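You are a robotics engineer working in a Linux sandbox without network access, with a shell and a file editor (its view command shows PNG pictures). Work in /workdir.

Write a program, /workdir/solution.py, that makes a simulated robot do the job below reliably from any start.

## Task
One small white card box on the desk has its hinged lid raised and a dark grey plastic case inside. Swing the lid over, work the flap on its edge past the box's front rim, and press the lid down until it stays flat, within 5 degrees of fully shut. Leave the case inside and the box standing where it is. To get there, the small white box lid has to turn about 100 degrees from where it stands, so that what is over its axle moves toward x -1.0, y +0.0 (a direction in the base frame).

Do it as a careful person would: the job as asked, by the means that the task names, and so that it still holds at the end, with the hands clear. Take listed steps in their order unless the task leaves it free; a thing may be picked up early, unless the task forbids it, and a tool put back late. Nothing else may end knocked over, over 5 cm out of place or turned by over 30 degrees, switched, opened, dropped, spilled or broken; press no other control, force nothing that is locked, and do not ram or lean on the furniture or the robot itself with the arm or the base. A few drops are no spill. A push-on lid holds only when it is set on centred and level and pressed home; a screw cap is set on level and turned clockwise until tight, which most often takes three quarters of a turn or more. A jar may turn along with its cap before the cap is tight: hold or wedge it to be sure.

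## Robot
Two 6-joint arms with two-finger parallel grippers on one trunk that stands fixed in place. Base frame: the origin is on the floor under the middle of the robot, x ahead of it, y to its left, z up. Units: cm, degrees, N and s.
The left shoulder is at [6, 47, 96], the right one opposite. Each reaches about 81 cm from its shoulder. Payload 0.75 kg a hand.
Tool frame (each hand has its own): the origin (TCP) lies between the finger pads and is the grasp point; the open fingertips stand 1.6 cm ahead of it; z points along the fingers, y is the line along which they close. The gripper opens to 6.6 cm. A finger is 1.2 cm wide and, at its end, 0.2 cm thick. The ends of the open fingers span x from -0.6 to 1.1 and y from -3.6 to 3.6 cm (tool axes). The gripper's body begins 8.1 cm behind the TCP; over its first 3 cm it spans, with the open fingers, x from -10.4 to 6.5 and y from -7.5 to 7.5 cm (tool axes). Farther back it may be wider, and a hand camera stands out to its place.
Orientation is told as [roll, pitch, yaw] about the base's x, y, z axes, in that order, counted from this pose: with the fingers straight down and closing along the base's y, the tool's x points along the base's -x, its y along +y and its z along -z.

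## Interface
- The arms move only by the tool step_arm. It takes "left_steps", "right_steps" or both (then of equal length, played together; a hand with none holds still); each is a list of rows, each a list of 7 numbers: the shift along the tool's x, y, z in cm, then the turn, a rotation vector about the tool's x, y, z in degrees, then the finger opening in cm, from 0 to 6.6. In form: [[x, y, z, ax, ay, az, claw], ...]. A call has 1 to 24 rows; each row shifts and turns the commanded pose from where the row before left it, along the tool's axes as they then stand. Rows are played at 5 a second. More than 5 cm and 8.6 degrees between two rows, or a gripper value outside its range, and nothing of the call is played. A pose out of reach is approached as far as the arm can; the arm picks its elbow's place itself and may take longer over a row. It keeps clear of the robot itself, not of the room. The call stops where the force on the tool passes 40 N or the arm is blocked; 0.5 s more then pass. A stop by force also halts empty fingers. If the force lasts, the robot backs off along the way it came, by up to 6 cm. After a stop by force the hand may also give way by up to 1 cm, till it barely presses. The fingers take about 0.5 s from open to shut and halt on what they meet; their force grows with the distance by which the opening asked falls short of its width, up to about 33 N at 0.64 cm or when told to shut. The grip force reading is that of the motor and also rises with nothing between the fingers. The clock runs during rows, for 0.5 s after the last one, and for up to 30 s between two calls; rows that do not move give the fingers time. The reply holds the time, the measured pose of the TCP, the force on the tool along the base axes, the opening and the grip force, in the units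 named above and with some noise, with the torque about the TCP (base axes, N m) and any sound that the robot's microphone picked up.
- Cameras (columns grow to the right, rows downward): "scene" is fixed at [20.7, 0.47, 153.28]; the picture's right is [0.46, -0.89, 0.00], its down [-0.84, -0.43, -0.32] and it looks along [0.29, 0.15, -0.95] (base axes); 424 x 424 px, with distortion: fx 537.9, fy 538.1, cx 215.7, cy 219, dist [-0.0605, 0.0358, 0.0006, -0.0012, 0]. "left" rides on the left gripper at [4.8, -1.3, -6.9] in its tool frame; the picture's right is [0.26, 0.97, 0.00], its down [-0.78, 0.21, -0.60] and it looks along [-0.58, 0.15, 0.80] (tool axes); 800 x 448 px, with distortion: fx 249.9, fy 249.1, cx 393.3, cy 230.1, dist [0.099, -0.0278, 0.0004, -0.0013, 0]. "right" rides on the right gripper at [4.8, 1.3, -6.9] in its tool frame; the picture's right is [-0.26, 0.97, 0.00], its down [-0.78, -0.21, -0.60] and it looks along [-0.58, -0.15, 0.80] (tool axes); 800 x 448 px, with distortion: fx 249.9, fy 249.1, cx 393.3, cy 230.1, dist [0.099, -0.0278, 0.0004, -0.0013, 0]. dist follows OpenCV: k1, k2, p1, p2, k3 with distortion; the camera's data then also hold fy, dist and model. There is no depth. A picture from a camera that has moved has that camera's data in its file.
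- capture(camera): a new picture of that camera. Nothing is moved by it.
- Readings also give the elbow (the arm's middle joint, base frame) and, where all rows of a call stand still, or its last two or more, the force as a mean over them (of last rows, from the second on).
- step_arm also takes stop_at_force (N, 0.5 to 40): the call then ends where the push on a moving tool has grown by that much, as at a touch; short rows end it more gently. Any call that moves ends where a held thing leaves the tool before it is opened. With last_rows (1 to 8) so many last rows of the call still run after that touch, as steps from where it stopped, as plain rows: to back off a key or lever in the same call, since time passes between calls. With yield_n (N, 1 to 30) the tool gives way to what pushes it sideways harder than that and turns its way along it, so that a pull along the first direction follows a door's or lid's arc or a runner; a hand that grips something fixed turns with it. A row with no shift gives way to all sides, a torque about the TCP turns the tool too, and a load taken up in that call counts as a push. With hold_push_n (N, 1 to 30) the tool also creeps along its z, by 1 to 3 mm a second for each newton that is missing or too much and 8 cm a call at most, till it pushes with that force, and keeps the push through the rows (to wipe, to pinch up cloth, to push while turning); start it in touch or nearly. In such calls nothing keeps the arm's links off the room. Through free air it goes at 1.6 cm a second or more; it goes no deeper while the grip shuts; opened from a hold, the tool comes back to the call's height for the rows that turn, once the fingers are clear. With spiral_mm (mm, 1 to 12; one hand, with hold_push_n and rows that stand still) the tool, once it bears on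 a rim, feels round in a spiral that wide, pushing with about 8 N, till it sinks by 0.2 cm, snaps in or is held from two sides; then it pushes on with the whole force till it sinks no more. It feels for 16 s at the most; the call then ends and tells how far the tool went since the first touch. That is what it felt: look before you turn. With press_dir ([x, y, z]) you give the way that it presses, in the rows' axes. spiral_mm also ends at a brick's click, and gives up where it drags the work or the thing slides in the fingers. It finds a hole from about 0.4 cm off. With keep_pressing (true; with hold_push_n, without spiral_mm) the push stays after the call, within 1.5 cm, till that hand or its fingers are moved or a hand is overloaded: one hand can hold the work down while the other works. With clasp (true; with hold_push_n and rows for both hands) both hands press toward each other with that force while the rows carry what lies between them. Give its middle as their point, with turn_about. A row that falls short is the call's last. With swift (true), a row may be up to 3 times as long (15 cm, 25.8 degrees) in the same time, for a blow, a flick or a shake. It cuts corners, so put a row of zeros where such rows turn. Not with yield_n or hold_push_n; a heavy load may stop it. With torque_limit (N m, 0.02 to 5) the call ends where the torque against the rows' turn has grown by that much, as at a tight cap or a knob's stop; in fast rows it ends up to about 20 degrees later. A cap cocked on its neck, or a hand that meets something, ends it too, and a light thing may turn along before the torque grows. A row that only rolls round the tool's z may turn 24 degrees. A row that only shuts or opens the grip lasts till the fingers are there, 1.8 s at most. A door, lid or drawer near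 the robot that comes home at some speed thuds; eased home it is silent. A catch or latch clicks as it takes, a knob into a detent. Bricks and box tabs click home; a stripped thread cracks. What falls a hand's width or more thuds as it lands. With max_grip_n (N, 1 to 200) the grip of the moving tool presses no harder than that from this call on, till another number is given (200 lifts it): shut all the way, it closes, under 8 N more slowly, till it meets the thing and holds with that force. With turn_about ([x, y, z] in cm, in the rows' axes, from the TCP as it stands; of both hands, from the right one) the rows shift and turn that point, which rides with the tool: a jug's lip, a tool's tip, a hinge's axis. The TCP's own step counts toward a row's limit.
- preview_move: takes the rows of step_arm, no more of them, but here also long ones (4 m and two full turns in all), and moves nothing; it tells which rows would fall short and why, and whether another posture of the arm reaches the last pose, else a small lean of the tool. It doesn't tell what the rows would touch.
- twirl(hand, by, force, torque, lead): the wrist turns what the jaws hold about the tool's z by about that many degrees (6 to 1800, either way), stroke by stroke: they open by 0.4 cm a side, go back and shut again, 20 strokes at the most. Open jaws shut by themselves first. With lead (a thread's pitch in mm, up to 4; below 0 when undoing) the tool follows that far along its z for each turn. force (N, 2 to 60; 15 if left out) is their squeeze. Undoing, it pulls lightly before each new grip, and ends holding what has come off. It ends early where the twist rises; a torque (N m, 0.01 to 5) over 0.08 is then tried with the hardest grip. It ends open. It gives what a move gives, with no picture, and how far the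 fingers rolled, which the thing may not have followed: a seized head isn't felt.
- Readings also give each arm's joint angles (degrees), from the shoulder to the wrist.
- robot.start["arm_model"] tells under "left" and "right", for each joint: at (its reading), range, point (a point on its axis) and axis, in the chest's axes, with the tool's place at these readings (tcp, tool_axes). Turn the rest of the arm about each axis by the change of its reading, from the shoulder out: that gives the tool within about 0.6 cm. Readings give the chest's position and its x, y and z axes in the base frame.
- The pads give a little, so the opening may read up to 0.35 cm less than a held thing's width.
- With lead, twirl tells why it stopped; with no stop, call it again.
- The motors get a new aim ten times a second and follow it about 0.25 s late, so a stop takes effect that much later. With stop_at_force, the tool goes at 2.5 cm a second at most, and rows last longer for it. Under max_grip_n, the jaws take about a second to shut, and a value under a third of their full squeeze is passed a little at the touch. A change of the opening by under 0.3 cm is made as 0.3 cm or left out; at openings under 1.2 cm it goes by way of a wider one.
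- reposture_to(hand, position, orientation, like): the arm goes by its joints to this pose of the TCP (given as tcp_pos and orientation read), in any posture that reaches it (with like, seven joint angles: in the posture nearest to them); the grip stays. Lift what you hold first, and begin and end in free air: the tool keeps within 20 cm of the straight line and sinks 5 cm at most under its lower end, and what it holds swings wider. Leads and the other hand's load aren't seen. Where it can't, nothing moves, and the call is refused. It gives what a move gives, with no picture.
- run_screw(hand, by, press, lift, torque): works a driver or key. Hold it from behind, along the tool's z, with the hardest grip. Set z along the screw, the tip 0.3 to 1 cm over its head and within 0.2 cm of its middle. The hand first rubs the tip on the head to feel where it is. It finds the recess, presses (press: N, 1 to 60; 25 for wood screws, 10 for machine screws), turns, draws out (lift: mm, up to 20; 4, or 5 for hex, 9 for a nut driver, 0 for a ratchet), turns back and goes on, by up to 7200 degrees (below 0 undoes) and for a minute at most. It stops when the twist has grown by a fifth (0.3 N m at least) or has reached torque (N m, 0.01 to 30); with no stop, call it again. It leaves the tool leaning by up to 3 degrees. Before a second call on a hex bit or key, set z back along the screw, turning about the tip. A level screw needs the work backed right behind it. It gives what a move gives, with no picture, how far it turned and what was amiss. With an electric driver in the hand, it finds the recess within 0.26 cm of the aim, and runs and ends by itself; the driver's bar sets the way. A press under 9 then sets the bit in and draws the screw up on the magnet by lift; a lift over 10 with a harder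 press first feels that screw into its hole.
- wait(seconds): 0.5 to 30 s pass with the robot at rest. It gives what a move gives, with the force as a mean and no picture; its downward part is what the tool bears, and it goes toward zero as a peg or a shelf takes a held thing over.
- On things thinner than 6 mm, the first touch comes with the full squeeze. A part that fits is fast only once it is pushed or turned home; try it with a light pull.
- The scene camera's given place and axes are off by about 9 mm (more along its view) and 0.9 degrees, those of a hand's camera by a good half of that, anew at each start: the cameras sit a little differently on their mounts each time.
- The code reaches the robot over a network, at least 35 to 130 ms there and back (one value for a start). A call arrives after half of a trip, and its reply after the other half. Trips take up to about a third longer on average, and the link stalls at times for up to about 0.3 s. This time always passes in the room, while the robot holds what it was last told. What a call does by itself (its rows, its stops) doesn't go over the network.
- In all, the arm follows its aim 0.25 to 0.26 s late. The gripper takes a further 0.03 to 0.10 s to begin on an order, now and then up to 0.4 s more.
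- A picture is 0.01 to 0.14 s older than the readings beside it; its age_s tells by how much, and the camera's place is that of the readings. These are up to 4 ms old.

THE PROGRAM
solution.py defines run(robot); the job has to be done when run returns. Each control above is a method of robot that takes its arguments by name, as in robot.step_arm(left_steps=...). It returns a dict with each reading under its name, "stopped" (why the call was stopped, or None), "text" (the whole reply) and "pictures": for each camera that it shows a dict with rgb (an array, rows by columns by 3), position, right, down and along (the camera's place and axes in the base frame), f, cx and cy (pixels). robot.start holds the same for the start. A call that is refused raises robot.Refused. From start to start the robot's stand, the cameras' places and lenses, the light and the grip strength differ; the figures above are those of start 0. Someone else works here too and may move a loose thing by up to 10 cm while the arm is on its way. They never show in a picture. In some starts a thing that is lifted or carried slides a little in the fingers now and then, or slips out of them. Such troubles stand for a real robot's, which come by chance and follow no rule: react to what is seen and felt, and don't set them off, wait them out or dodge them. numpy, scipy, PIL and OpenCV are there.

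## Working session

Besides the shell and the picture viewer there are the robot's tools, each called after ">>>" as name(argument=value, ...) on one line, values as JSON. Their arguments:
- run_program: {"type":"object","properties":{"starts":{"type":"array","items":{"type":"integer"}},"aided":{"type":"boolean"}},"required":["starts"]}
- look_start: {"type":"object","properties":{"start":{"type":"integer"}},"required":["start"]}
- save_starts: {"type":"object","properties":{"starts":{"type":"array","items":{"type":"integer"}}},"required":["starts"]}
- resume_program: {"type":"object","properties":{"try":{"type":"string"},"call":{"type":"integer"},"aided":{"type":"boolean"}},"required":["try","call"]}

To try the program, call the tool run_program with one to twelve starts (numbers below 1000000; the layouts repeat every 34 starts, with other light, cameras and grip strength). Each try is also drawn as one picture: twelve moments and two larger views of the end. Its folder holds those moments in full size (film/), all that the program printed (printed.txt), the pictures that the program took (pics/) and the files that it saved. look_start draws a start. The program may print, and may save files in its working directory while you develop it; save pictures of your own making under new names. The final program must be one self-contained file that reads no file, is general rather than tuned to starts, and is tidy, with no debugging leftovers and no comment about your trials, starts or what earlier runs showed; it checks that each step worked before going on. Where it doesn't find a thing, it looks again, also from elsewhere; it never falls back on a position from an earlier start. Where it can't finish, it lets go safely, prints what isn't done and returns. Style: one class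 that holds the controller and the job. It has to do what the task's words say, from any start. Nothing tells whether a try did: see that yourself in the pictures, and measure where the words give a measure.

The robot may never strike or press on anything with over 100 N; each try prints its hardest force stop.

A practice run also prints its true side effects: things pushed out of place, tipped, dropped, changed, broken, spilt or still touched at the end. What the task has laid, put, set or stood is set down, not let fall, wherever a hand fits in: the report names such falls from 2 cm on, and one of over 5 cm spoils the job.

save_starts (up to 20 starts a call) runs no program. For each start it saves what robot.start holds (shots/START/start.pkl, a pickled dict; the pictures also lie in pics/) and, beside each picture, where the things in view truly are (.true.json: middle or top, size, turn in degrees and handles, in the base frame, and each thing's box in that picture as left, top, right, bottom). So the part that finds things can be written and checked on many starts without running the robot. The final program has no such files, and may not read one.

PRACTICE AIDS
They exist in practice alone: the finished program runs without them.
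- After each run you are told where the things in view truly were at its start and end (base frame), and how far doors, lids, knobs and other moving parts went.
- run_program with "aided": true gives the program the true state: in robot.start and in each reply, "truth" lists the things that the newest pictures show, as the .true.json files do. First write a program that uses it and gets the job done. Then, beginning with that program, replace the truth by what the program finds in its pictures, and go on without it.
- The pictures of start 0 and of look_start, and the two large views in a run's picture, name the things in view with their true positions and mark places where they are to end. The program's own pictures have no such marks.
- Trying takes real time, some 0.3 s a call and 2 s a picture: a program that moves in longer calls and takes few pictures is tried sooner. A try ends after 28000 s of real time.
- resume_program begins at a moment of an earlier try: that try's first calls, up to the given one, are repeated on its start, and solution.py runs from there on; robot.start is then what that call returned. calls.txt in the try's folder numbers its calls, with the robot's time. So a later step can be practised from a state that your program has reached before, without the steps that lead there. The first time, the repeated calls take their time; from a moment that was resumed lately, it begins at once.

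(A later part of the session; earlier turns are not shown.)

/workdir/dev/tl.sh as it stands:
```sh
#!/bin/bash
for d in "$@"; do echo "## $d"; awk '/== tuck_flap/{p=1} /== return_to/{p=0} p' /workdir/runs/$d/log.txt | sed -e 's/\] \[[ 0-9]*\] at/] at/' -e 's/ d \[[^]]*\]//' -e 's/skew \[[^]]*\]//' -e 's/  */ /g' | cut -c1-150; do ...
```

>>> run_program(starts=[14,15,16,17,18,19,20,21,22,23])

```text
start 14: the program ran to its end; ended at 110 s after 85 calls; force stops 0; side effects: none; picture: runs/025_start14/film.png
truly, at the start (base frame, cm): small white box lid middle [49.0, 1.1, 76.4], turned to 99.6 degrees (shut 0.0, open 150.0); small white box tuck flap middle [49.1, 1.1, 79.5], turned to -36.6 degrees (shut -40.0, open 20.0); board case middle [45.5, 1.0, 72.0], turned -90.0 degrees; brown camera box middle [50.5, 0.1, 73.0], turned -91.0 degrees; small white box middle [45.4, 1.0, 71.9], turned -90.0 degrees; brown camera box lid middle [52.0, 0.1, 73.0], turned to -0.0 degrees (shut 0.0, open 150.0); right ear cup middle [61.7, -1.9, 75.6], turned to 0.0 degrees (shut 0.0, open 25.0); headphones middle [64.6, -8.9, 74.4], turned -90.0 degrees; left ear cup middle [67.5, -1.9, 75.6], turned to -0.0 degrees (shut 0.0, open -25.0); headphone pouch middle [69.5, -4.1, 71.2], turned -90.0 degrees; desk crank middle [35.7, 4.6, 60.2], turned to -0.0 degrees (shut 0.0, open 14400.0); right speaker grille middle [76.1, 23.3, 84.9], turned -91.0 degrees; computer mouse middle [40.8, 30.5, 59.0], turned -77.0 degrees
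truly, at the end (base frame, cm): small white box lid middle [45.6, 1.1, 73.3], turned to -0.0 degrees (shut 0.0, open 150.0); small white box middle [45.6, 1.1, 71.9], turned -87.0 degrees; brown camera box middle [50.5, 0.1, 73.0], turned -91.0 degrees; computer mouse middle [40.8, 30.5, 59.0], turned -77.0 degrees; brown camera box lid middle [52.0, 0.1, 73.0], turned to -0.0 degrees (shut 0.0, open 150.0); wooden writing slope middle [50.6, 57.4, 74.1], turned -89.0 degrees; headphones middle [64.6, -8.9, 74.4], turned -90.0 degrees; right speaker grille middle [76.1, 23.3, 84.9], turned -91.0 degrees; right key middle [34.6, 42.0, 59.3], slid to -0.0 (shut 0.0, open 0.4); Up key middle [36.5, 43.9, 59.4], slid to -0.0 (shut 0.0, open 0.4); mouse mat middle [43.9, 30.4, 56.9], turned -90.0 degrees; right ear cup middle [61.7, -1.9, 75.6], turned to 0.0 degrees (shut 0.0, open 25.0)
truly, parts that move: small white box lid turns from 0 (shut) to 150 (open) degrees: 99.6 at the start, -0 to 99.6 on the way, -0 at the end; small white box tuck flap turns from -40 (shut) to 20 (open) degrees: -36.6 at the start, -36.9 to 20 on the way, -0.2 at the end; brown camera box lid turns from 0 (shut) to 150 (open) degrees: -0 at the start, -0 to -0 on the way, -0 at the end; right ear cup turns from 0 (shut) to 25 (open) degrees: 0 at the start, 0 to 0 on the way, 0 at the end; left ear cup turns from 0 (shut) to -25 (open) degrees: -0 at the start, -0 to -0 on the way, -0 at the end; desk crank turns from 0 (shut) to 14400 (open) degrees: -0 at the start, -0 to -0 on the way, -0 at the end; right key slides from 0 (shut) to 4 (open) mm: -0 at the start, -0 to -0 on the way, -0 at the end; Up key slides from 0 (shut) to 4 (open) mm: -0 at the start, -0 to -0 on the way, -0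 at the end
surve  99.3/37 ; swing  19.9/39 ; tuck_  12.4/-20 ; [ ([115, 89, 2], [119, 118, 2]) ([87, 85, 2], [90, 85, 43]) ] surve  7.6/-3 ; [ ([89, 67, 0], [91, 71, 0]) ([55, 62, 0], [57, 62, 40]) ] surve  0.1/-3 ; The box is shut: its flap is inside and its lid 0.1 degrees from flat.

start 15: the program ran to its end; ended at 111 s after 81 calls; force stops 0; side effects: none; picture: runs/025_start15/film.png
truly, at the start (base frame, cm): small white box lid middle [49.0, -3.9, 76.4], turned to 99.6 degrees (shut 0.0, open 150.0); small white box tuck flap middle [49.1, -3.9, 79.5], turned to -36.6 degrees (shut -40.0, open 20.0); board case middle [45.5, -4.0, 72.0], turned -90.0 degrees; small white box middle [45.4, -4.0, 71.9], turned -90.0 degrees; brown camera box middle [50.5, -4.9, 73.0], turned -91.0 degrees; brown camera box lid middle [52.0, -4.9, 73.0], turned to -0.0 degrees (shut 0.0, open 150.0); right ear cup middle [61.7, -6.9, 75.6], turned to 0.0 degrees (shut 0.0, open 25.0); desk crank middle [35.7, -0.4, 60.2], turned to -0.0 degrees (shut 0.0, open 14400.0); right speaker grille middle [76.1, 18.3, 84.9], turned -91.0 degrees; left ear cup middle [67.5, -6.9, 75.6], turned to -0.0 degrees (shut 0.0, open -25.0); computer mouse middle [40.8, 25.5, 59.0], turned -77.0 degrees; headphones middle [64.6, -13.9, 74.4], turned -90.0 degrees; mouse mat middle [43.9, 25.4, 56.9], turned -90.0 degrees; headphone pouch middle [69.5, -9.1, 71.2], turned -90.0 degrees; right key middle [34.6, 37.0, 59.3], slid to -0.0 (shut 0.0, open 0.4); down key middle [34.6, 38.9, 59.3], slid to -0.0 (shut 0.0, open 0.4)
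truly, at the end (base frame, cm): small white box lid middle [45.6, -3.9, 73.3], turned to -0.0 degrees (shut 0.0, open 150.0); brown camera box middle [50.5, -4.9, 73.0], turned -90.0 degrees; small white box middle [45.6, -3.9, 71.9], turned -85.0 degrees; wooden writing slope middle [50.6, 52.4, 74.1], turned -89.0 degrees; brown camera box lid middle [52.0, -4.9, 73.0], turned to -0.0 degrees (shut 0.0, open 150.0); headphones middle [64.6, -13.9, 74.4], turned -90.0 degrees; right ear cup middle [61.7, -6.9, 75.6], turned to 0.0 degrees (shut 0.0, open 25.0); computer mouse middle [40.8, 25.5, 59.0], turned -77.0 degrees; right key middle [34.6, 37.0, 59.3], slid to -0.0 (shut 0.0, open 0.4); down key middle [34.6, 38.9, 59.3], slid to -0.0 (shut 0.0, open 0.4); right speaker grille middle [76.1, 18.3, 84.9], turned -91.0 degrees; mouse mat middle [43.9, 25.4, 56.9], turned -90.0 degrees; left ear cup middle [67.5, -6.9, 75.6], turned to -0.0 degrees (shut 0.0, open -25.0)
truly, parts that move: small white box lid turns from 0 (shut) to 150 (open) degrees: 99.6 at the start, -0 to 99.6 on the way, -0 at the end; small white box tuck flap turns from -40 (shut) to 20 (open) degrees: -36.6 at the start, -36.9 to 20 on the way, -0.2 at the end; brown camera box lid turns from 0 (shut) to 150 (open) degrees: -0 at the start, -0 to -0 on the way, -0 at the end; right ear cup turns from 0 (shut) to 25 (open) degrees: 0 at the start, 0 to 0 on the way, 0 at the end; desk crank turns from 0 (shut) to 14400 (open) degrees: -0 at the start, -0 to -0 on the way, -0 at the end; left ear cup turns from 0 (shut) to -25 (open) degrees: -0 at the start, -0 to -0 on the way, -0 at the end; right key slides from 0 (shut) to 4 (open) mm: -0 at the start, -0 to -0 on the way, -0 at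 the end; down key slides from 0 (shut) to 4 (open) mm: -0 at the start, -0 to -0 on the way, -0 at the end
surve  100.2/37 ; swing  19.6/37 ; tuck_  15.3/-20 ; [ ([72, 119, 1], [74, 119, 1]) ([71, 86, 3], [73, 86, 43]) ] surve  5.4/-3 ; [ ([48, 97, 0], [50, 97, 0]) ([46, 66, 1], [48, 66, 40]) ] surve  -0.0/-3 ; The box is shut: its flap is inside and its lid 0.0 degrees from flat.

start 16: the program ran to its end; ended at 117 s after 87 calls; force stops 0; side effects: none; picture: runs/025_start16/film.png
truly, at the start (base frame, cm): small white box lid middle [49.0, 1.1, 76.4], turned to 99.6 degrees (shut 0.0, open 150.0); small white box tuck flap middle [49.1, 1.1, 79.5], turned to -36.6 degrees (shut -40.0, open 20.0); board case middle [45.5, 1.0, 72.0], turned -90.0 degrees; small white box middle [45.4, 1.0, 71.9], turned -90.0 degrees; brown camera box middle [50.5, 0.1, 73.0], turned -91.0 degrees; brown camera box lid middle [52.0, 0.1, 73.0], turned to -0.0 degrees (shut 0.0, open 150.0); right speaker grille middle [76.1, 23.3, 84.9], turned -91.0 degrees; headphones middle [64.6, -8.9, 74.4], turned -90.0 degrees; right ear cup middle [61.7, -1.9, 75.6], turned to 0.0 degrees (shut 0.0, open 25.0); computer mouse middle [40.8, 30.5, 59.0], turned -77.0 degrees; left ear cup middle [67.5, -1.9, 75.6], turned to -0.0 degrees (shut 0.0, open -25.0); mouse mat middle [43.9, 30.4, 56.9], turned -90.0 degrees; desk crank middle [35.7, 4.6, 60.2], turned to -0.0 degrees (shut 0.0, open 14400.0); headphone pouch middle [69.5, -4.1, 71.2], turned -90.0 degrees; right speaker middle [84.8, 23.2, 83.6], turned -91.0 degrees; right key middle [34.6, 42.0, 59.3], slid to -0.0 (shut 0.0, open 0.4)
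truly, at the end (base frame, cm): small white box lid middle [46.1, 0.7, 73.3], turned to -0.0 degrees (shut 0.0, open 150.0); small white box middle [46.1, 0.7, 71.9], turned -80.0 degrees; brown camera box middle [51.0, 0.1, 73.0], turned -81.0 degrees; brown camera box lid middle [52.4, 0.3, 73.0], turned to -0.0 degrees (shut 0.0, open 150.0); computer mouse middle [40.8, 30.5, 59.0], turned -77.0 degrees; wooden writing slope middle [50.6, 57.4, 74.1], turned -89.0 degrees; headphones middle [64.6, -8.9, 74.4], turned -90.0 degrees; right speaker grille middle [76.1, 23.3, 84.9], turned -91.0 degrees; right key middle [34.6, 42.0, 59.3], slid to -0.0 (shut 0.0, open 0.4); Up key middle [36.5, 43.9, 59.4], slid to -0.0 (shut 0.0, open 0.4); mouse mat middle [43.9, 30.4, 56.9], turned -90.0 degrees; down key middle [34.6, 43.9, 59.3], slid to -0.0 (shut 0.0, open 0.4); right ear cup middle [61.7, -1.9, 75.6], turned to 0.0 degrees (shut 0.0, open 25.0); left key middle [34.6, 45.8, 59.3], slid to -0.0 (shut 0.0, open 0.4)
truly, parts that move: small white box lid turns from 0 (shut) to 150 (open) degrees: 99.6 at the start, 0 to 99.6 on the way, -0 at the end; small white box tuck flap turns from -40 (shut) to 20 (open) degrees: -36.6 at the start, -36.9 to 20 on the way, -0.2 at the end; brown camera box lid turns from 0 (shut) to 150 (open) degrees: -0 at the start, -0 to -0 on the way, -0 at the end; right ear cup turns from 0 (shut) to 25 (open) degrees: 0 at the start, 0 to 0 on the way, 0 at the end; left ear cup turns from 0 (shut) to -25 (open) degrees: -0 at the start, -0 to -0 on the way, -0 at the end; desk crank turns from 0 (shut) to 14400 (open) degrees: -0 at the start, -0 to -0 on the way, -0 at the end; right key slides from 0 (shut) to 4 (open) mm: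 -0 at the start, -0 to -0 on the way, -0 at the end; Up key slides from 0 (shut) to 4 (open) mm: -0 at the start, -0 to -0 on the way, -0 at the end
surve  100.0/37 ; swing  19.0/40 ; tuck_  10.8/-20 ; [ ([76, 121, 2], [78, 121, 2]) ([76, 91, 1], [77, 91, 42]) ] surve  7.5/-3 ; [ ([49, 99, 0], [50, 99, 0]) ([47, 70, 1], [48, 70, 40]) ] surve  0.1/-3 ; The box is shut: its flap is inside and its lid 0.1 degrees from flat.

start 17: the program ran to its end; ended at 111 s after 83 calls; force stops 0; side effects: none; picture: runs/025_start17/film.png
truly, at the start (base frame, cm): small white box lid middle [49.0, -3.9, 76.4], turned to 99.6 degrees (shut 0.0, open 150.0); small white box tuck flap middle [49.1, -3.9, 79.5], turned to -36.6 degrees (shut -40.0, open 20.0); board case middle [45.5, -4.0, 72.0], turned -90.0 degrees; small white box middle [45.4, -4.0, 71.9], turned -90.0 degrees; brown camera box middle [50.5, -4.9, 73.0], turned -91.0 degrees; brown camera box lid middle [52.0, -4.9, 73.0], turned to -0.0 degrees (shut 0.0, open 150.0); right ear cup middle [61.7, -6.9, 75.6], turned to 0.0 degrees (shut 0.0, open 25.0); right speaker grille middle [76.1, 18.3, 84.9], turned -91.0 degrees; computer mouse middle [40.8, 25.5, 59.0], turned -77.0 degrees; desk crank middle [35.7, -0.4, 60.2], turned to -0.0 degrees (shut 0.0, open 14400.0); headphones middle [64.6, -13.9, 74.4], turned -90.0 degrees; mouse mat middle [43.9, 25.4, 56.9], turned -90.0 degrees; left ear cup middle [67.5, -6.9, 75.6], turned to -0.0 degrees (shut 0.0, open -25.0); right key middle [34.6, 37.0, 59.3], slid to -0.0 (shut 0.0, open 0.4); Up key middle [36.5, 38.9, 59.4], slid to -0.0 (shut 0.0, open 0.4); down key middle [34.6, 38.9, 59.3], slid to -0.0 (shut 0.0,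 open 0.4)
truly, at the end (base frame, cm): small white box lid middle [45.7, -3.9, 73.3], turned to -0.0 degrees (shut 0.0, open 150.0); brown camera box middle [50.5, -4.9, 73.0], turned -91.0 degrees; small white box middle [45.7, -3.9, 71.9], turned -89.0 degrees; brown camera box lid middle [52.0, -4.9, 73.0], turned to -0.0 degrees (shut 0.0, open 150.0); wooden writing slope middle [50.7, 52.4, 74.1], turned -89.0 degrees; headphones middle [64.6, -13.9, 74.4], turned -90.0 degrees; right ear cup middle [61.7, -6.9, 75.6], turned to 0.0 degrees (shut 0.0, open 25.0); right key middle [34.6, 37.0, 59.3], slid to -0.0 (shut 0.0, open 0.4); computer mouse middle [40.8, 25.5, 59.0], turned -77.0 degrees; Up key middle [36.5, 38.9, 59.4], slid to -0.0 (shut 0.0, open 0.4); down key middle [34.6, 38.9, 59.3], slid to -0.0 (shut 0.0, open 0.4); mouse mat middle [43.9, 25.4, 56.9], turned -90.0 degrees; right speaker grille middle [76.1, 18.3, 84.9], turned -91.0 degrees; left ear cup middle [67.5, -6.9, 75.6], turned to -0.0 degrees (shut 0.0, open -25.0)
truly, parts that move: small white box lid turns from 0 (shut) to 150 (open) degrees: 99.6 at the start, -0 to 99.6 on the way, -0 at the end; small white box tuck flap turns from -40 (shut) to 20 (open) degrees: -36.6 at the start, -36.9 to 20 on the way, -0.2 at the end; brown camera box lid turns from 0 (shut) to 150 (open) degrees: -0 at the start, -0 to -0 on the way, -0 at the end; right ear cup turns from 0 (shut) to 25 (open) degrees: 0 at the start, 0 to 0 on the way, 0 at the end; desk crank turns from 0 (shut) to 14400 (open) degrees: -0 at the start, -0 to -0 on the way, -0 at the end; left ear cup turns from 0 (shut) to -25 (open) degrees: -0 at the start, -0 to -0 on the way, -0 at the end; right key slides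 from 0 (shut) to 4 (open) mm: -0 at the start, -0 to -0 on the way, -0 at the end; Up key slides from 0 (shut) to 4 (open) mm: -0 at the start, -0 to -0 on the way, -0 at the end
left stance 1; surve  100.3/37 ; swing  19.2/38 ; tuck_  14.7/-20 ; [ ([117, 97, 2], [119, 126, 2]) ([89, 94, 1], [92, 94, 43]) ] surve  7.5/-3 ; [ ([87, 76, 0], [91, 84, 0]) ([56, 69, 0], [58, 69, 40]) ] surve  0.3/-3 ; The box is shut: its flap is inside and its lid 0.3 degrees from flat.

start 18: the program ran to its end; ended at 118 s after 87 calls; force stops 0; side effects: none; picture: runs/025_start18/film.png
truly, at the start (base frame, cm): small white box lid middle [49.0, 1.1, 76.4], turned to 99.6 degrees (shut 0.0, open 150.0); small white box tuck flap middle [49.1, 1.1, 79.5], turned to -36.6 degrees (shut -40.0, open 20.0); board case middle [45.5, 1.0, 72.0], turned -90.0 degrees; brown camera box middle [50.5, 0.1, 73.0], turned -91.0 degrees; small white box middle [45.4, 1.0, 71.9], turned -90.0 degrees; brown camera box lid middle [52.0, 0.1, 73.0], turned to -0.0 degrees (shut 0.0, open 150.0); right ear cup middle [61.7, -1.9, 75.6], turned to 0.0 degrees (shut 0.0, open 25.0); headphones middle [64.6, -8.9, 74.4], turned -90.0 degrees; left ear cup middle [67.5, -1.9, 75.6], turned to -0.0 degrees (shut 0.0, open -25.0); right speaker grille middle [76.1, 23.3, 84.9], turned -91.0 degrees; desk crank middle [35.7, 4.6, 60.2], turned to -0.0 degrees (shut 0.0, open 14400.0); headphone pouch middle [69.5, -4.2, 71.2], turned -90.0 degrees; computer mouse middle [40.8, 30.5, 59.0], turned -77.0 degrees
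truly, at the end (base frame, cm): small white box lid middle [46.4, 0.6, 73.3], turned to -0.0 degrees (shut 0.0, open 150.0); small white box middle [46.4, 0.6, 71.9], turned -77.0 degrees; brown camera box middle [51.3, 0.1, 73.0], turned -77.0 degrees; computer mouse middle [40.8, 30.5, 59.0], turned -77.0 degrees; brown camera box lid middle [52.7, 0.4, 73.0], turned to -0.0 degrees (shut 0.0, open 150.0); wooden writing slope middle [50.7, 57.4, 74.1], turned -89.0 degrees; headphones middle [64.6, -8.9, 74.4], turned -90.0 degrees; right key middle [34.6, 42.0, 59.3], slid to -0.0 (shut 0.0, open 0.4); right speaker grille middle [76.1, 23.3, 84.9], turned -91.0 degrees; mouse mat middle [43.9, 30.4, 56.9], turned -90.0 degrees; right ear cup middle [61.7, -1.9, 75.6], turned to 0.0 degrees (shut 0.0, open 25.0)
truly, parts that move: small white box lid turns from 0 (shut) to 150 (open) degrees: 99.6 at the start, -0 to 99.6 on the way, -0 at the end; small white box tuck flap turns from -40 (shut) to 20 (open) degrees: -36.6 at the start, -36.9 to 20 on the way, -0.2 at the end; brown camera box lid turns from 0 (shut) to 150 (open) degrees: -0 at the start, -0 to -0 on the way, -0 at the end; right ear cup turns from 0 (shut) to 25 (open) degrees: 0 at the start, 0 to 0 on the way, 0 at the end; left ear cup turns from 0 (shut) to -25 (open) degrees: -0 at the start, -0 to -0 on the way, -0 at the end; desk crank turns from 0 (shut) to 14400 (open) degrees: -0 at the start, -0 to -0 on the way, -0 at the end; right key slides from 0 (shut) to 4 (open) mm: -0 at the start, -0 to -0 on the way, -0 at the end; down key slides from 0 (shut) to 4 (open) mm: -0 at the start, -0 to -0 on the way, -0 at the end
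surve  99.4/37 ; swing  20.0/38 ; tuck_  11.1/-20 ; [ ([75, 124, 0], [77, 124, 1]) ([76, 96, 2], [77, 96, 42]) ] surve  6.7/-3 ; [ ([49, 102, 0], [51, 102, 0]) ([47, 75, 1], [48, 75, 39]) ] surve  0.5/-3 ; The box is shut: its flap is inside and its lid 0.5 degrees from flat.

start 19: the program ran to its end; ended at 106 s after 81 calls; force stops 0; side effects: none; picture: runs/025_start19/film.png
truly, at the start (base frame, cm): small white box lid middle [49.0, -3.9, 76.4], turned to 99.6 degrees (shut 0.0, open 150.0); small white box tuck flap middle [49.1, -3.9, 79.5], turned to -36.6 degrees (shut -40.0, open 20.0); board case middle [45.5, -4.0, 72.0], turned -90.0 degrees; brown camera box middle [50.5, -4.9, 73.0], turned -91.0 degrees; small white box middle [45.4, -4.0, 71.9], turned -90.0 degrees; brown camera box lid middle [52.0, -4.9, 73.0], turned to -0.0 degrees (shut 0.0, open 150.0); headphones middle [64.6, -13.9, 74.4], turned -90.0 degrees; right ear cup middle [61.7, -6.9, 75.6], turned to 0.0 degrees (shut 0.0, open 25.0); left ear cup middle [67.5, -6.9, 75.6], turned to -0.0 degrees (shut 0.0, open -25.0); desk crank middle [35.7, -0.4, 60.2], turned to -0.0 degrees (shut 0.0, open 14400.0); headphone pouch middle [69.5, -9.1, 71.2], turned -90.0 degrees; computer mouse middle [40.8, 25.5, 59.0], turned -77.0 degrees; right speaker grille middle [76.1, 18.3, 84.9], turned -91.0 degrees
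truly, at the end (base frame, cm): small white box lid middle [45.9, -4.1, 73.3], turned to -0.0 degrees (shut 0.0, open 150.0); brown camera box middle [50.7, -4.9, 73.0], turned -85.0 degrees; small white box middle [45.9, -4.1, 71.9], turned -83.0 degrees; wooden writing slope middle [50.6, 52.4, 74.1], turned -89.0 degrees; brown camera box lid middle [52.2, -4.8, 73.0], turned to -0.0 degrees (shut 0.0, open 150.0); headphones middle [64.6, -13.9, 74.4], turned -90.0 degrees; right ear cup middle [61.7, -6.9, 75.6], turned to 0.0 degrees (shut 0.0, open 25.0); right speaker grille middle [76.1, 18.3, 84.9], turned -91.0 degrees; mouse mat middle [43.9, 25.4, 56.9], turned -90.0 degrees; left ear cup middle [67.5, -6.9, 75.6], turned to -0.0 degrees (shut 0.0, open -25.0)
truly, parts that move: small white box lid turns from 0 (shut) to 150 (open) degrees: 99.6 at the start, -0 to 99.6 on the way, -0 at the end; small white box tuck flap turns from -40 (shut) to 20 (open) degrees: -36.6 at the start, -36.9 to 20 on the way, -0.2 at the end; brown camera box lid turns from 0 (shut) to 150 (open) degrees: -0 at the start, -0 to -0 on the way, -0 at the end; right ear cup turns from 0 (shut) to 25 (open) degrees: 0 at the start, 0 to 0 on the way, 0 at the end; left ear cup turns from 0 (shut) to -25 (open) degrees: -0 at the start, -0 to -0 on the way, -0 at the end; desk crank turns from 0 (shut) to 14400 (open) degrees: -0 at the start, -0 to -0 on the way, -0 at the end; right key slides from 0 (shut) to 4 (open) mm: -0 at the start, -0 to -0 on the way, -0 at the end; down key slides from 0 (shut) to 4 (open) mm: -0 at the start, -0 to -0 on the way, -0 at the end
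surve  99.9/37 ; swing  19.6/34 ; tuck_  13.9/-19 ; [ ([72, 122, 0], [74, 122, 1]) ([71, 89, 1], [73, 89, 42]) ] surve  6.3/-3 ; [ ([48, 99, 0], [50, 99, 0]) ([47, 67, 0], [48, 67, 40]) ] surve  0.4/-3 ; The box is shut: its flap is inside and its lid 0.4 degrees from flat.

start 20: the program ran to its end; ended at 108 s after 81 calls; force stops 0; side effects: none; picture: runs/025_start20/film.png
truly, at the start (base frame, cm): small white box lid middle [49.0, 1.1, 76.4], turned to 99.6 degrees (shut 0.0, open 150.0); small white box tuck flap middle [49.1, 1.1, 79.5], turned to -36.6 degrees (shut -40.0, open 20.0); board case middle [45.5, 1.0, 72.0], turned -90.0 degrees; brown camera box middle [50.5, 0.1, 73.0], turned -91.0 degrees; small white box middle [45.4, 1.0, 71.9], turned -90.0 degrees; brown camera box lid middle [52.0, 0.1, 73.0], turned to -0.0 degrees (shut 0.0, open 150.0); right ear cup middle [61.7, -1.9, 75.6], turned to 0.0 degrees (shut 0.0, open 25.0); headphones middle [64.6, -8.9, 74.4], turned -90.0 degrees; left ear cup middle [67.5, -1.9, 75.6], turned to -0.0 degrees (shut 0.0, open -25.0); desk crank middle [35.7, 4.6, 60.2], turned to -0.0 degrees (shut 0.0, open 14400.0); computer mouse middle [40.8, 30.5, 59.0], turned -77.0 degrees; headphone pouch middle [69.5, -4.2, 71.2], turned -90.0 degrees; right speaker grille middle [76.1, 23.3, 84.9], turned -91.0 degrees; mouse mat middle [43.9, 30.4, 56.9], turned -90.0 degrees; right key middle [34.6, 42.0, 59.3], slid to -0.0 (shut 0.0, open 0.4); down key middle [34.6, 43.9, 59.3], slid to -0.0 (shut 0.0, open 0.4)
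truly, at the end (base frame, cm): small white box lid middle [45.6, 1.1, 73.3], turned to -0.0 degrees (shut 0.0, open 150.0); small white box middle [45.6, 1.1, 71.9], turned -88.0 degrees; brown camera box middle [50.5, 0.1, 73.0], turned -91.0 degrees; computer mouse middle [40.8, 30.5, 59.0], turned -77.0 degrees; brown camera box lid middle [52.0, 0.1, 73.0], turned to -0.0 degrees (shut 0.0, open 150.0); wooden writing slope middle [50.7, 57.4, 74.1], turned -89.0 degrees; headphones middle [64.6, -8.9, 74.4], turned -90.0 degrees; right key middle [34.6, 42.0, 59.3], slid to -0.0 (shut 0.0, open 0.4); right speaker grille middle [76.1, 23.3, 84.9], turned -91.0 degrees; mouse mat middle [43.9, 30.4, 56.9], turned -90.0 degrees; right ear cup middle [61.7, -1.9, 75.6], turned to 0.0 degrees (shut 0.0, open 25.0)
truly, parts that move: small white box lid turns from 0 (shut) to 150 (open) degrees: 99.6 at the start, -0 to 99.6 on the way, -0 at the end; small white box tuck flap turns from -40 (shut) to 20 (open) degrees: -36.6 at the start, -36.9 to 20 on the way, -0.2 at the end; brown camera box lid turns from 0 (shut) to 150 (open) degrees: -0 at the start, -0 to -0 on the way, -0 at the end; right ear cup turns from 0 (shut) to 25 (open) degrees: 0 at the start, 0 to 0 on the way, 0 at the end; left ear cup turns from 0 (shut) to -25 (open) degrees: -0 at the start, -0 to -0 on the way, -0 at the end; desk crank turns from 0 (shut) to 14400 (open) degrees: -0 at the start, -0 to -0 on the way, -0 at the end; right key slides from 0 (shut) to 4 (open) mm: -0 at the start, -0 to -0 on the way, -0 at the end; down key slides from 0 (shut) to 4 (open) mm: -0 at the start, -0 to -0 on the way, -0 at the end
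surve  99.9/37 ; swing  17.9/38 ; tuck_  14.6/-20 ; [ ([108, 92, 1], [109, 92, 1]) ([79, 93, 1], [82, 93, 42]) ] surve  5.1/-3 ; [ ([90, 69, 0], [91, 73, 0]) ([56, 70, 0], [57, 70, 39]) ] surve  0.1/-3 ; The box is shut: its flap is inside and its lid 0.1 degrees from flat.

start 21: the program ran to its end; ended at 116 s after 87 calls; force stops 0; side effects: none; picture: runs/025_start21/film.png
truly, at the start (base frame, cm): small white box lid middle [49.0, -3.9, 76.4], turned to 99.6 degrees (shut 0.0, open 150.0); small white box tuck flap middle [49.1, -3.9, 79.5], turned to -36.6 degrees (shut -40.0, open 20.0); board case middle [45.5, -4.0, 72.0], turned -90.0 degrees; small white box middle [45.4, -4.0, 71.9], turned -90.0 degrees; brown camera box middle [50.5, -4.9, 73.0], turned -91.0 degrees; brown camera box lid middle [52.0, -4.9, 73.0], turned to -0.0 degrees (shut 0.0, open 150.0); computer mouse middle [40.8, 25.5, 59.0], turned -77.0 degrees; right ear cup middle [61.7, -6.9, 75.6], turned to 0.0 degrees (shut 0.0, open 25.0); desk crank middle [35.7, -0.4, 60.2], turned to -0.0 degrees (shut 0.0, open 14400.0); headphones middle [64.6, -13.9, 74.4], turned -90.0 degrees; mouse mat middle [43.9, 25.4, 56.9], turned -90.0 degrees; right speaker grille middle [76.1, 18.3, 84.9], turned -91.0 degrees; right key middle [34.6, 37.0, 59.3], slid to -0.0 (shut 0.0, open 0.4); left ear cup middle [67.5, -6.9, 75.6], turned to -0.0 degrees (shut 0.0, open -25.0); down key middle [34.6, 38.9, 59.3], slid to -0.0 (shut 0.0, open 0.4); left key middle [34.6, 40.8, 59.3], slid to -0.0 (shut 0.0, open 0.4)
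truly, at the end (base frame, cm): small white box lid middle [45.6, -4.0, 73.3], turned to -0.0 degrees (shut 0.0, open 150.0); brown camera box middle [50.5, -4.9, 73.0], turned -91.0 degrees; small white box middle [45.6, -4.0, 71.9], turned -86.0 degrees; wooden writing slope middle [50.7, 52.4, 74.1], turned -89.0 degrees; brown camera box lid middle [52.0, -4.9, 73.0], turned to -0.0 degrees (shut 0.0, open 150.0); headphones middle [64.6, -13.9, 74.4], turned -90.0 degrees; right ear cup middle [61.7, -6.9, 75.6], turned to 0.0 degrees (shut 0.0, open 25.0); right key middle [34.6, 37.0, 59.3], slid to -0.0 (shut 0.0, open 0.4); computer mouse middle [40.8, 25.5, 59.0], turned -77.0 degrees; right speaker grille middle [76.1, 18.3, 84.9], turned -91.0 degrees; mouse mat middle [43.9, 25.4, 56.9], turned -90.0 degrees; left ear cup middle [67.5, -6.9, 75.6], turned to -0.0 degrees (shut 0.0, open -25.0)
truly, parts that move: small white box lid turns from 0 (shut) to 150 (open) degrees: 99.6 at the start, -0 to 99.6 on the way, -0 at the end; small white box tuck flap turns from -40 (shut) to 20 (open) degrees: -36.6 at the start, -36.9 to 20 on the way, -0.2 at the end; brown camera box lid turns from 0 (shut) to 150 (open) degrees: -0 at the start, -0 to -0 on the way, -0 at the end; right ear cup turns from 0 (shut) to 25 (open) degrees: 0 at the start, 0 to 0 on the way, 0 at the end; desk crank turns from 0 (shut) to 14400 (open) degrees: -0 at the start, -0 to -0 on the way, -0 at the end; right key slides from 0 (shut) to 4 (open) mm: -0 at the start, -0 to -0 on the way, -0 at the end; left ear cup turns from 0 (shut) to -25 (open) degrees: -0 at the start, -0 to -0 on the way, -0 at the end; down key slides from 0 (shut) to 4 (open) mm: -0 at the start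, -0 to -0 on the way, -0 at the end
surve  100.2/37 ; swing  19.1/38 ; tuck_  13.2/-20 ; [ ([114, 91, 1], [117, 93, 1]) ([84, 88, 0], [87, 88, 43]) ] surve  6.0/-3 ; [ ([90, 71, 0], [91, 73, 0]) ([55, 64, 0], [57, 64, 40]) ] surve  -0.1/-3 ; The box is shut: its flap is inside and its lid 0.0 degrees from flat.

start 22: the program ran to its end; ended at 114 s after 85 calls; force stops 0; side effects: none; picture: runs/025_start22/film.png
truly, at the start (base frame, cm): small white box lid middle [49.0, 1.1, 76.4], turned to 99.6 degrees (shut 0.0, open 150.0); small white box tuck flap middle [49.1, 1.1, 79.5], turned to -36.6 degrees (shut -40.0, open 20.0); board case middle [45.5, 1.0, 72.0], turned -90.0 degrees; small white box middle [45.4, 1.0, 71.9], turned -90.0 degrees; brown camera box middle [50.5, 0.1, 73.0], turned -91.0 degrees; brown camera box lid middle [52.0, 0.1, 73.0], turned to -0.0 degrees (shut 0.0, open 150.0); right ear cup middle [61.7, -1.9, 75.6], turned to 0.0 degrees (shut 0.0, open 25.0); headphones middle [64.6, -8.9, 74.4], turned -90.0 degrees; desk crank middle [35.7, 4.6, 60.2], turned to -0.0 degrees (shut 0.0, open 14400.0); left ear cup middle [67.5, -1.9, 75.6], turned to -0.0 degrees (shut 0.0, open -25.0)
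truly, at the end (base frame, cm): small white box lid middle [45.6, 1.1, 73.3], turned to -0.0 degrees (shut 0.0, open 150.0); small white box middle [45.6, 1.1, 71.9], turned -87.0 degrees; brown camera box middle [50.6, 0.1, 73.0], turned -90.0 degrees; brown camera box lid middle [52.1, 0.1, 73.0], turned to -0.0 degrees (shut 0.0, open 150.0); wooden writing slope middle [50.7, 57.4, 74.1], turned -89.0 degrees; right speaker grille middle [76.1, 23.3, 84.9], turned -91.0 degrees; headphones middle [64.6, -8.9, 74.4], turned -90.0 degrees; right key middle [34.6, 42.0, 59.3], slid to -0.0 (shut 0.0, open 0.4); mouse mat middle [43.9, 30.4, 56.9], turned -90.0 degrees; down key middle [34.6, 43.9, 59.3], slid to -0.0 (shut 0.0, open 0.4); right ear cup middle [61.7, -1.9, 75.6], turned to 0.0 degrees (shut 0.0, open 25.0)
truly, parts that move: small white box lid turns from 0 (shut) to 150 (open) degrees: 99.6 at the start, -0 to 99.6 on the way, -0 at the end; small white box tuck flap turns from -40 (shut) to 20 (open) degrees: -36.6 at the start, -36.9 to 20 on the way, -0.2 at the end; brown camera box lid turns from 0 (shut) to 150 (open) degrees: -0 at the start, -0 to -0 on the way, -0 at the end; right ear cup turns from 0 (shut) to 25 (open) degrees: 0 at the start, 0 to 0 on the way, 0 at the end; desk crank turns from 0 (shut) to 14400 (open) degrees: -0 at the start, -0 to -0 on the way, -0 at the end; left ear cup turns from 0 (shut) to -25 (open) degrees: -0 at the start, -0 to -0 on the way, -0 at the end; right key slides from 0 (shut) to 4 (open) mm: -0 at the start, -0 to -0 on the way, -0 at the end; down key slides from 0 (shut) to 4 (open) mm: -0 at the start, -0 to -0 on the way, -0 at the end
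surve  100.1/37 ; swing  20.2/38 ; tuck_  12.0/-20 ; [ ([71, 113, 0], [73, 113, 1]) ([73, 80, 3], [73, 80, 43]) ] surve  5.4/-3 ; [ ([48, 90, 0], [50, 90, 0]) ([54, 58, 0], [57, 58, 40]) ] surve  -0.0/-3 ; The box is shut: its flap is inside and its lid 0.0 degrees from flat.

start 23: the program ran to its end; ended at 171 s after 130 calls; force stops 0; side effects: none; picture: runs/025_start23/film.png
truly, at the start (base frame, cm): small white box lid middle [49.0, -3.9, 76.4], turned to 99.6 degrees (shut 0.0, open 150.0); small white box tuck flap middle [49.1, -3.9, 79.5], turned to -36.6 degrees (shut -40.0, open 20.0); board case middle [45.5, -4.0, 72.0], turned -90.0 degrees; small white box middle [45.4, -4.0, 71.9], turned -90.0 degrees; brown camera box middle [50.5, -4.9, 73.0], turned -91.0 degrees; brown camera box lid middle [52.0, -4.9, 73.0], turned to -0.0 degrees (shut 0.0, open 150.0); right ear cup middle [61.7, -6.9, 75.6], turned to 0.0 degrees (shut 0.0, open 25.0); desk crank middle [35.7, -0.4, 60.2], turned to -0.0 degrees (shut 0.0, open 14400.0); computer mouse middle [40.8, 25.5, 59.0], turned -77.0 degrees; mouse mat middle [43.9, 25.4, 56.9], turned -90.0 degrees; headphones middle [64.6, -13.9, 74.4], turned -90.0 degrees; right speaker grille middle [76.1, 18.3, 84.9], turned -91.0 degrees; left ear cup middle [67.5, -6.9, 75.6], turned to -0.0 degrees (shut 0.0, open -25.0); right key middle [34.6, 37.0, 59.3], slid to -0.0 (shut 0.0, open 0.4); down key middle [34.6, 38.9, 59.3], slid to -0.0 (shut 0.0, open 0.4); left key middle [34.6, 40.8, 59.3], slid to -0.0 (shut 0.0, open 0.4)
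truly, at the end (base frame, cm): small white box lid middle [44.8, -3.6, 73.3], turned to -0.0 degrees (shut 0.0, open 150.0); brown camera box middle [50.5, -4.9, 73.0], turned -91.0 degrees; small white box middle [44.8, -3.6, 71.9], turned -81.0 degrees; brown camera box lid middle [52.0, -4.9, 73.0], turned to -0.0 degrees (shut 0.0, open 150.0); wooden writing slope middle [50.7, 52.4, 74.1], turned -89.0 degrees; headphones middle [64.6, -13.9, 74.4], turned -90.0 degrees; right ear cup middle [61.7, -6.9, 75.6], turned to 0.0 degrees (shut 0.0, open 25.0); computer mouse middle [40.8, 25.5, 59.0], turned -77.0 degrees; right speaker grille middle [76.1, 18.3, 84.9], turned -91.0 degrees; mouse mat middle [43.9, 25.4, 56.9], turned -90.0 degrees; left ear cup middle [67.5, -6.9, 75.6], turned to -0.0 degrees (shut 0.0, open -25.0)
truly, parts that move: small white box lid turns from 0 (shut) to 150 (open) degrees: 99.6 at the start, -0 to 99.6 on the way, -0 at the end; small white box tuck flap turns from -40 (shut) to 20 (open) degrees: -36.6 at the start, -36.9 to 20 on the way, -0.2 at the end; brown camera box lid turns from 0 (shut) to 150 (open) degrees: -0 at the start, -0 to -0 on the way, -0 at the end; right ear cup turns from 0 (shut) to 25 (open) degrees: 0 at the start, 0 to 0 on the way, 0 at the end; desk crank turns from 0 (shut) to 14400 (open) degrees: -0 at the start, -0 to -0 on the way, -0 at the end; left ear cup turns from 0 (shut) to -25 (open) degrees: -0 at the start, -0 to -0 on the way, -0 at the end; right key slides from 0 (shut) to 4 (open) mm: -0 at the start, -0 to -0 on the way, -0 at the end; down key slides from 0 (shut) to 4 (open) mm: -0 at the start, -0 to -0 on the way, -0 at the end
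left stance 1; surve  100.0/37 ; swing  19.0/38 ; tuck_  14.8/-19 ; [ ([109, 132, 1], [116, 132, 1]) ([104, 98, 26], [105, 98, 42]) ] surve  5.9/-3 ; [ ([90, 69, 0], [91, 72, 0]) ([81, 69, 26], [82, 72, 39]) ] surve  -0.4/37 ; tuck_  1.0/-6 ; [ ([89, 59, 0], [91, 60, 0]) ([47, 45, 22], [58, 57, 40]) ] surve  -0.3/-3 ; The box is shut: its flap is inside and its lid 0.0 degrees from flat.
```

```bash
cd /workdir; for s in 16 18 23; do echo "#### $s"; awk '/== back_box/{p=1} /== return_to/{if(p)exit} p' runs/025_start$s/log.txt | sed -e 's/\] \[[ 0-9]*\] at/] at/' -e 's/ d \[[^]]*\]//' -e 's/  */ /g' | cut -c1-130; done; grep -n -A8 '== survey' runs/025_start23/log.txt | tail -22 | cut -c1-120
```

```text
#### 16
== back_box
t=40.5 l -> [3.5 7. 6.5] err [-0.06 -0.01 -0.15] 
 #38 l ok lid 17.9 sp 38 [90 55 5] at [3.41 7.06 6.36] skew [-0.4 3.8 2.2] 
t=42.9 l -> [4.4 3.6 1.9] err [0.08 0.03 0.03] 
 #39 r ok lid 17.7 sp 39 [137 94 44] at [-8.33 -4.38 5.73] skew [0.7 0.2 0.1] 
corner [47.846 6.168 71.899]
t=44.7 l -> [4. 3.6 1.9] err [-0.04 0.01 -0.32] 
 #40 r ok lid 17.7 sp 39 [136 92 43] at [-8.34 -4.38 5.72] skew [0.8 0.2 0.1] 
corner [47.856 6.169 71.91 ]
t=45.9 l -> [3.83 3.6 1.9 ] err [-0.04 -0.03 -0.32] 
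 #41 r ok lid 17.6 sp 39 [139 91 42] at [-8.35 -4.37 5.71] skew [0.8 0.2 0.2] 
corner [47.847 6.17 71.914]
t=47.2 l -> [3.66 3.6 1.9 ] err [-0.04 -0.02 -0.22] 
 #42 r ok lid 17.7 sp 39 [141 93 44] at [-8.33 -4.27 5.7 ] skew [0.8 0.2 0.7] 
corner [47.73 6.16 71.928]
== tuck_flap
t=49.6 r -> [-5.5 0.5 5.5] err [ 0.07 -0.26 -0.1 ] ('L', array([3.6 , 3.56, 1.73]))
 #43 r ok lid 17.5 sp 37 [80 55 34] at [-5.43 0.25 5.32] skew [ 0.8 -0. 0.9] 
t=51.7 r -> [-4.25 2.6 4.51] err [ 0.07 -0.12 -0.18] ('L', array([3.56, 3.53, 1.78]))
 #44 r ok lid 17.7 sp 36 [66 45 29] at [-4.22 2.47 4.29] s 1.44 o 0.95 skew [ 0.9 -0.2 0.7] 
t=53.1 r -> [-3.39 3.15 4.24] err [ 0. -0.2 -0.24] ('L', array([3.56, 3.52, 1.81]))
 #45 r ok lid 17.8 sp 35 [34 41 23] at [-3.37 2.96 3.98] s 0.94 o 0.21 skew [ 1. -0.2 0.7] 
t=55.5 r -> [-2.77 3.3 4.05] err [ 0.08 -0.02 0.02] ('L', array([3.57, 3.52, 1.85]))
 #46 r ok lid 16.7 sp 8 [52 45 23] at [-2.72 3.25 4.05] s 0.28 o 0.08 skew [ 1. -0.3 0.3] 
t=57.5 r -> [-2.45 3.3 3.94] err [-0.16 0.11 0.05] ('L', array([3.69, 3.53, 1.89]))
 #47 r ok lid 16.0 sp 5 [54 43 24] at [-2.72 3.26 3.97] s 0.29 o 0.08 skew [ 1.1 -0.2 -0.8] 
t=59.5 r -> [-2.35 3.3 3.91] err [-0.25 0.14 0.06] ('L', array([3.75, 3.62, 1.95]))
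 #48 r ok lid 16.0 sp 2 [52 45 24] at [-2.71 3.26 3.98] s 0.27 o 0.08 skew [ 1.1 -0.3 -1.8] 
t=61.4 r -> [-2.26 3.3 3.88] err [-0.15 0.13 0.01] ('L', array([3.79, 3.64, 2. ]))
 #49 r ok lid 17.4 sp -20 [55 38 23] at [-2.64 3.82 3.69] s 0.66 o 0.16 skew [0.5 0.5 2.7] 
t=63.9 r -> [-2.38 3.3 3.46] err [-0.29 0.03 -0.46] ('L', array([3.84, 3.62, 2.05]))
 #50 r ok lid 10.8 sp -20 [41 59 12] at [-2.65 3.61 3.25] s 0.44 o 0.06 skew [ 0.6 -0.4 5.1] 
t=67.2 r -> [-2.64 3.3 2.81] err [-0.03 -0.02 -0.02] ('L', array([3.86, 3.6 , 2.13]))
t=70.9 r -> [-3.9 2.9 3.6] err [-0.03 0.03 -0.21] ('L', array([3.75, 3.48, 2.21]))
t=72.3 l -> [4.3 8. 5. ] err [-0.08 -0.13 -0.13] ('L', array([4.22, 7.87, 4.87]))
#### 18
== back_box
t=41.2 l -> [3.5 7. 6.5] err [-0.05 -0.09 0.1 ] 
 #38 l ok lid 18.3 sp 37 [90 56 4] at [3.49 6.98 6.62] skew [-0.5 -0.3 -0.4] 
t=43.6 l -> [4.4 3.6 1.9] err [ 0.04 -0.03 -0.27] 
 #39 r ok lid 17.8 sp 39 [109 85 30] at [-7.47 -4.4 5.82] skew [-1.8 -2.9 2.1] 
corner [49.145 6.256 72.577]
t=45.5 l -> [4. 3.6 1.9] err [-0.08 0.05 -0.51] 
 #40 r ok lid 17.8 sp 39 [107 86 30] at [-7.47 -4.39 5.81] skew [-1.8 -2.9 2.2] 
corner [49.116 6.274 72.593]
t=46.7 l -> [3.83 3.6 1.9 ] err [-0.09 0.09 -0.42] 
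 #41 r ok lid 17.9 sp 39 [110 86 30] at [-7.47 -4.31 5.81] skew [-1.8 -2.9 2.9] 
corner [49.003 6.308 72.573]
== tuck_flap
t=48.7 r -> [-5.5 0.5 5.5] err [ 0.1 -0.13 -0.04] ('L', array([3.71, 3.67, 1.52]))
 #42 r ok lid 17.6 sp 37 [74 47 31] at [-5.21 0.53 5.56] skew [-1.9 -2.6 3. ] 
t=50.8 r -> [-4.25 2.6 4.52] err [-0.01 -0.13 -0.2 ] ('L', array([3.72, 3.65, 1.56]))
 #43 r ok lid 17.7 sp 37 [57 40 27] at [-4.14 2.51 4.35] s 1.36 o 0.92 skew [-2.1 -2.4 2.9] 
t=51.9 r -> [-3.39 3.15 4.25] err [ 0.02 -0.07 -0.13] ('L', array([3.72, 3.64, 1.58]))
 #44 r ok lid 18.0 sp 36 [48 38 21] at [-3.35 3.14 4.14] s 0.85 o 0.30 skew [-2. -2.5 2.9] 
t=54.5 r -> [-2.77 3.3 4.05] err [-0.03 0.09 0.03] ('L', array([3.73, 3.61, 1.64]))
 #45 r ok lid 17.8 sp 15 [46 40 20] at [-2.8 3.34 4.11] s 0.40 o 0.11 skew [-2. -3. 2.4] 
t=56.5 r -> [-2.45 3.3 3.94] err [-0.23 0.16 -0.02] ('L', array([3.8 , 3.66, 1.7 ]))
 #46 r ok lid 15.6 sp 6 [45 41 20] at [-2.74 3.37 3.94] s 0.29 o 0.08 skew [-2. -3. 1.8] 
t=58.0 r -> [-2.35 3.3 3.91] err [-0.34 0.19 -0.15] ('L', array([3.87, 3.69, 1.75]))
 #47 r ok lid 13.8 sp 6 [48 41 21] at [-2.78 3.36 3.76] s 0.28 o 0.09 skew [-1.9 -3.1 1.3] 
t=59.5 r -> [-2.26 3.3 3.88] err [-0.43 0.37 -0.05] ('L', array([3.97, 3.76, 1.76]))
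 #48 r ok lid 14.4 sp 2 [50 39 17] at [-2.76 3.39 3.78] s 0.31 o 0.09 skew [-1.9 -2.7 -0.5] 
t=61.3 r -> [-2.16 3.3 3.85] err [-0.18 0.05 -0.08] ('L', array([4.05, 3.72, 1.79]))
 #49 r ok lid 19.6 sp -20 [50 36 21] at [-2.5 3.95 3.78] s 0.78 o 0.07 skew [-2. -2.4 4.2] 
t=64.7 r -> [-2.29 3.3 3.44] err [-0.28 0.07 -0.42] ('L', array([4.01, 3.67, 1.86]))
 #50 r ok lid 11.1 sp -20 [39 42 18] at [-2.62 3.89 3. ] s 0.72 o 0.08 skew [-2.3 -2.1 9.5] 
t=68.1 r -> [-2.64 3.3 2.81] err [-0.03 -0.03 -0.06] ('L', array([3.97, 3.63, 1.94]))
t=71.0 r -> [-3.9 2.9 3.6] err [ 0.09 -0.12 -0.32] ('L', array([3.97, 3.61, 1.99]))
t=72.4 l -> [4.3 8. 5. ] err [-0.06 0.11 -0.33] ('L', array([4.24, 8.11, 4.67]))
#### 23
== back_box
t=40.3 l -> [3.5 7. 6.5] err [-0.06 -0.04 0.08] 
 #37 l ok lid 16.9 sp 37 [75 83 6] at [3.46 6.91 6.47] skew [ 1.3 0.8 -3.1] 
t=42.7 l -> [4.4 3.6 1.9] err [ 0.07 -0.18 0.07] 
 #38 r ok lid 16.5 sp 38 [145 99 44] at [-8.2 -4.11 5.65] skew [ 3.5 5.2 -7.6] 
corner [48.82 -2.236 70.97 ]
t=44.5 l -> [4. 3.6 1.9] err [-0.06 0.01 -0.41] 
 #39 r ok lid 16.5 sp 38 [142 99 44] at [-8.19 -4.08 5.64] skew [ 3.5 5.2 -7.3] 
corner [48.76 -2.225 70.962]
t=45.7 l -> [3.83 3.6 1.9 ] err [-0.07 0.06 -0.31] 
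 #40 r ok lid 16.5 sp 39 [149 98 44] at [-8.18 -3.95 5.63] skew [ 3.4 5.1 -6.4] 
corner [48.627 -2.173 70.969]
== tuck_flap
t=48.1 r -> [-5.5 0.5 5.5] err [ 0.04 -0.16 -0.03] ('L', array([3.7 , 3.62, 1.65]))
 #41 r ok lid 16.3 sp 36 [88 56 38] at [-5.39 0.08 5.4 ] skew [ 4.4 5.1 -5.6] 
t=50.1 r -> [-4.29 2.6 4.35] err [ 0.07 -0.11 -0.06] ('L', array([3.69, 3.6 , 1.71]))
 #42 r ok lid 16.5 sp 36 [71 48 33] at [-4.23 2.28 4.2 ] s 1.37 o 1.00 skew [ 4.6 5. -5.5] 
t=51.6 r -> [-3.43 3.15 4.1 ] err [ 0.02 -0.01 -0.08] ('L', array([3.71, 3.59, 1.75]))
 #43 r ok lid 16.5 sp 34 [37 44 27] at [-3.42 3.09 3.95] s 0.89 o 0.32 skew [ 4.9 4.9 -5.4] 
t=54.1 r -> [-2.8 3.3 3.92] err [-0.01 -0.11 0.12] ('L', array([3.68, 3.56, 1.83]))
 #44 r ok lid 17.9 sp 13 [66 42 24] at [-2.85 3.18 4.04] s 0.49 o 0.12 skew [ 5.1 4.5 -5.5] 
t=56.0 r -> [-2.45 3.3 3.94] err [-0.18 0.15 0.04] ('L', array([3.79, 3.65, 1.86]))
 #45 r ok lid 15.7 sp 4 [65 42 26] at [-2.75 3.21 3.98] s 0.25 o 0.12 skew [ 5.2 4.2 -6.4] 
t=57.9 r -> [-2.35 3.3 3.91] err [-0.2 0.15 0.1 ] ('L', array([3.93, 3.7 , 1.93]))
 #46 r ok lid 16.6 sp -11 [65 46 27] at [-2.68 3.35 3.89] s 0.39 o 0.11 skew [ 5.4 4.5 -7.2] 
t=59.6 r -> [-2.26 3.3 3.88] err [-0.28 0.18 0.04] ('L', array([3.96, 3.69, 1.98]))
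 #47 r ok lid 18.5 sp -19 [66 45 25] at [-2.57 3.47 3.9 ] s 0.56 o 0.10 skew [ 5.7 4.6 -7.3] 
t=61.8 r -> [-2.38 3.3 3.46] err [-0.13 0.21 0.09] ('L', array([4.04, 3.74, 2.03]))
 #48 r ok lid 14.8 sp -19 [63 43 26] at [-2.62 3.48 3.51] s 0.58 o 0.09 skew [ 6. 4.4 -7.4] 
t=65.0 r -> [-2.64 3.3 2.81] err [-0.15 -0.08 -0.1 ] ('L', array([3.97, 3.63, 2.14]))
t=68.2 r -> [-3.9 2.9 3.6] err [-0.15 -0.2 -0.24] ('L', array([3.88, 3.54, 2.18]))
t=69.8 l -> [4.3 8. 5. ] err [-0.06 -0.13 -0.24] ('L', array([4.24, 7.87, 4.76]))
69-t=78.4 l -> [-4.3  9.5  6.5] err [0.11 0.09 0.27]   
70-== press_lid
71-t=82.5 r -> [-2.3  0.5  4.4] err [-0.    0.04  0.29]   
72-  #68 r ok  lid 6.0 sp -3 [48 59  0] [49 59  0] at [-2.23  0.2   4.37] d [ 0.08 -0.34 -0.32] s -1.19 o -0.44 skew [ 4
73-t=84.5 r -> [-2.3  0.5  3.3] err [-0.15  0.    0.07]   
--
82:== survey
83-  #78 r ok  lid 0.1 sp -3 [70 67  0] [71 67  0] at [-8.15 -3.27  6.47] d [-0.03  0.88  0.22]  skew [ 4.   5.6 -5. ] 
84-  #79 r ok  lid -0.4 sp -3 [54 67  0] [72 67  0] at [-8.16 -3.51  6.5 ] d [-0.   -0.24  0.03]  skew [ 3.6  5.6 -5.5] 
85-  #87 l ok  lid 0.0 sp -3 [ 48 110   0] [ 50 110   0] at [-0.6  10.18  6.95] d [ 0.44  0.22 -0.05]  skew [ 1.   0.8 -
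86-t=98.6 l -> [-4.3  9.5  6.5] err [-0.05  0.2   0.06]   
87-== back_box
88-t=103.1 l -> [3.5 7.  6.5] err [-0.03 -0.26  0.24]   
89-  #90 l ok  lid 0.6 sp 35 [49 87  1] [50 90  1] at [3.28 6.57 6.94] d [-0.2  -0.17  0.19]  skew [ 1.6  0.7 -1.1] 
90-t=105.8 l -> [4.4 3.6 1.9] err [-0.25 -0.05 -0.1 ]   
--
131:== survey
132-  #114 r ok  lid -0.3 sp -6 [86 65  0] [87 65  0] at [-7.93 -2.97  6.55] d [0.22 1.27 0.18]  skew [4.3 6.  1.8] 
133-  #115 r ok  lid -0.3 sp -6 [83 65  0] [87 65  0] at [-7.92 -3.    6.59] d [ 0.   -0.03  0.04]  skew [4.4 6.  1.7] 
134-  #123 l ok  lid -0.2 sp -6 [ 48 110   0] [ 50 110   0] at [0.84 9.82 6.85] d [ 1.92 -0.21 -0.13]  skew [0.7 0.9 5.5
135-t=156.0 l -> [-4.3  9.5  6.5] err [0.17 0.   0.12]   
136-== withdraw
```

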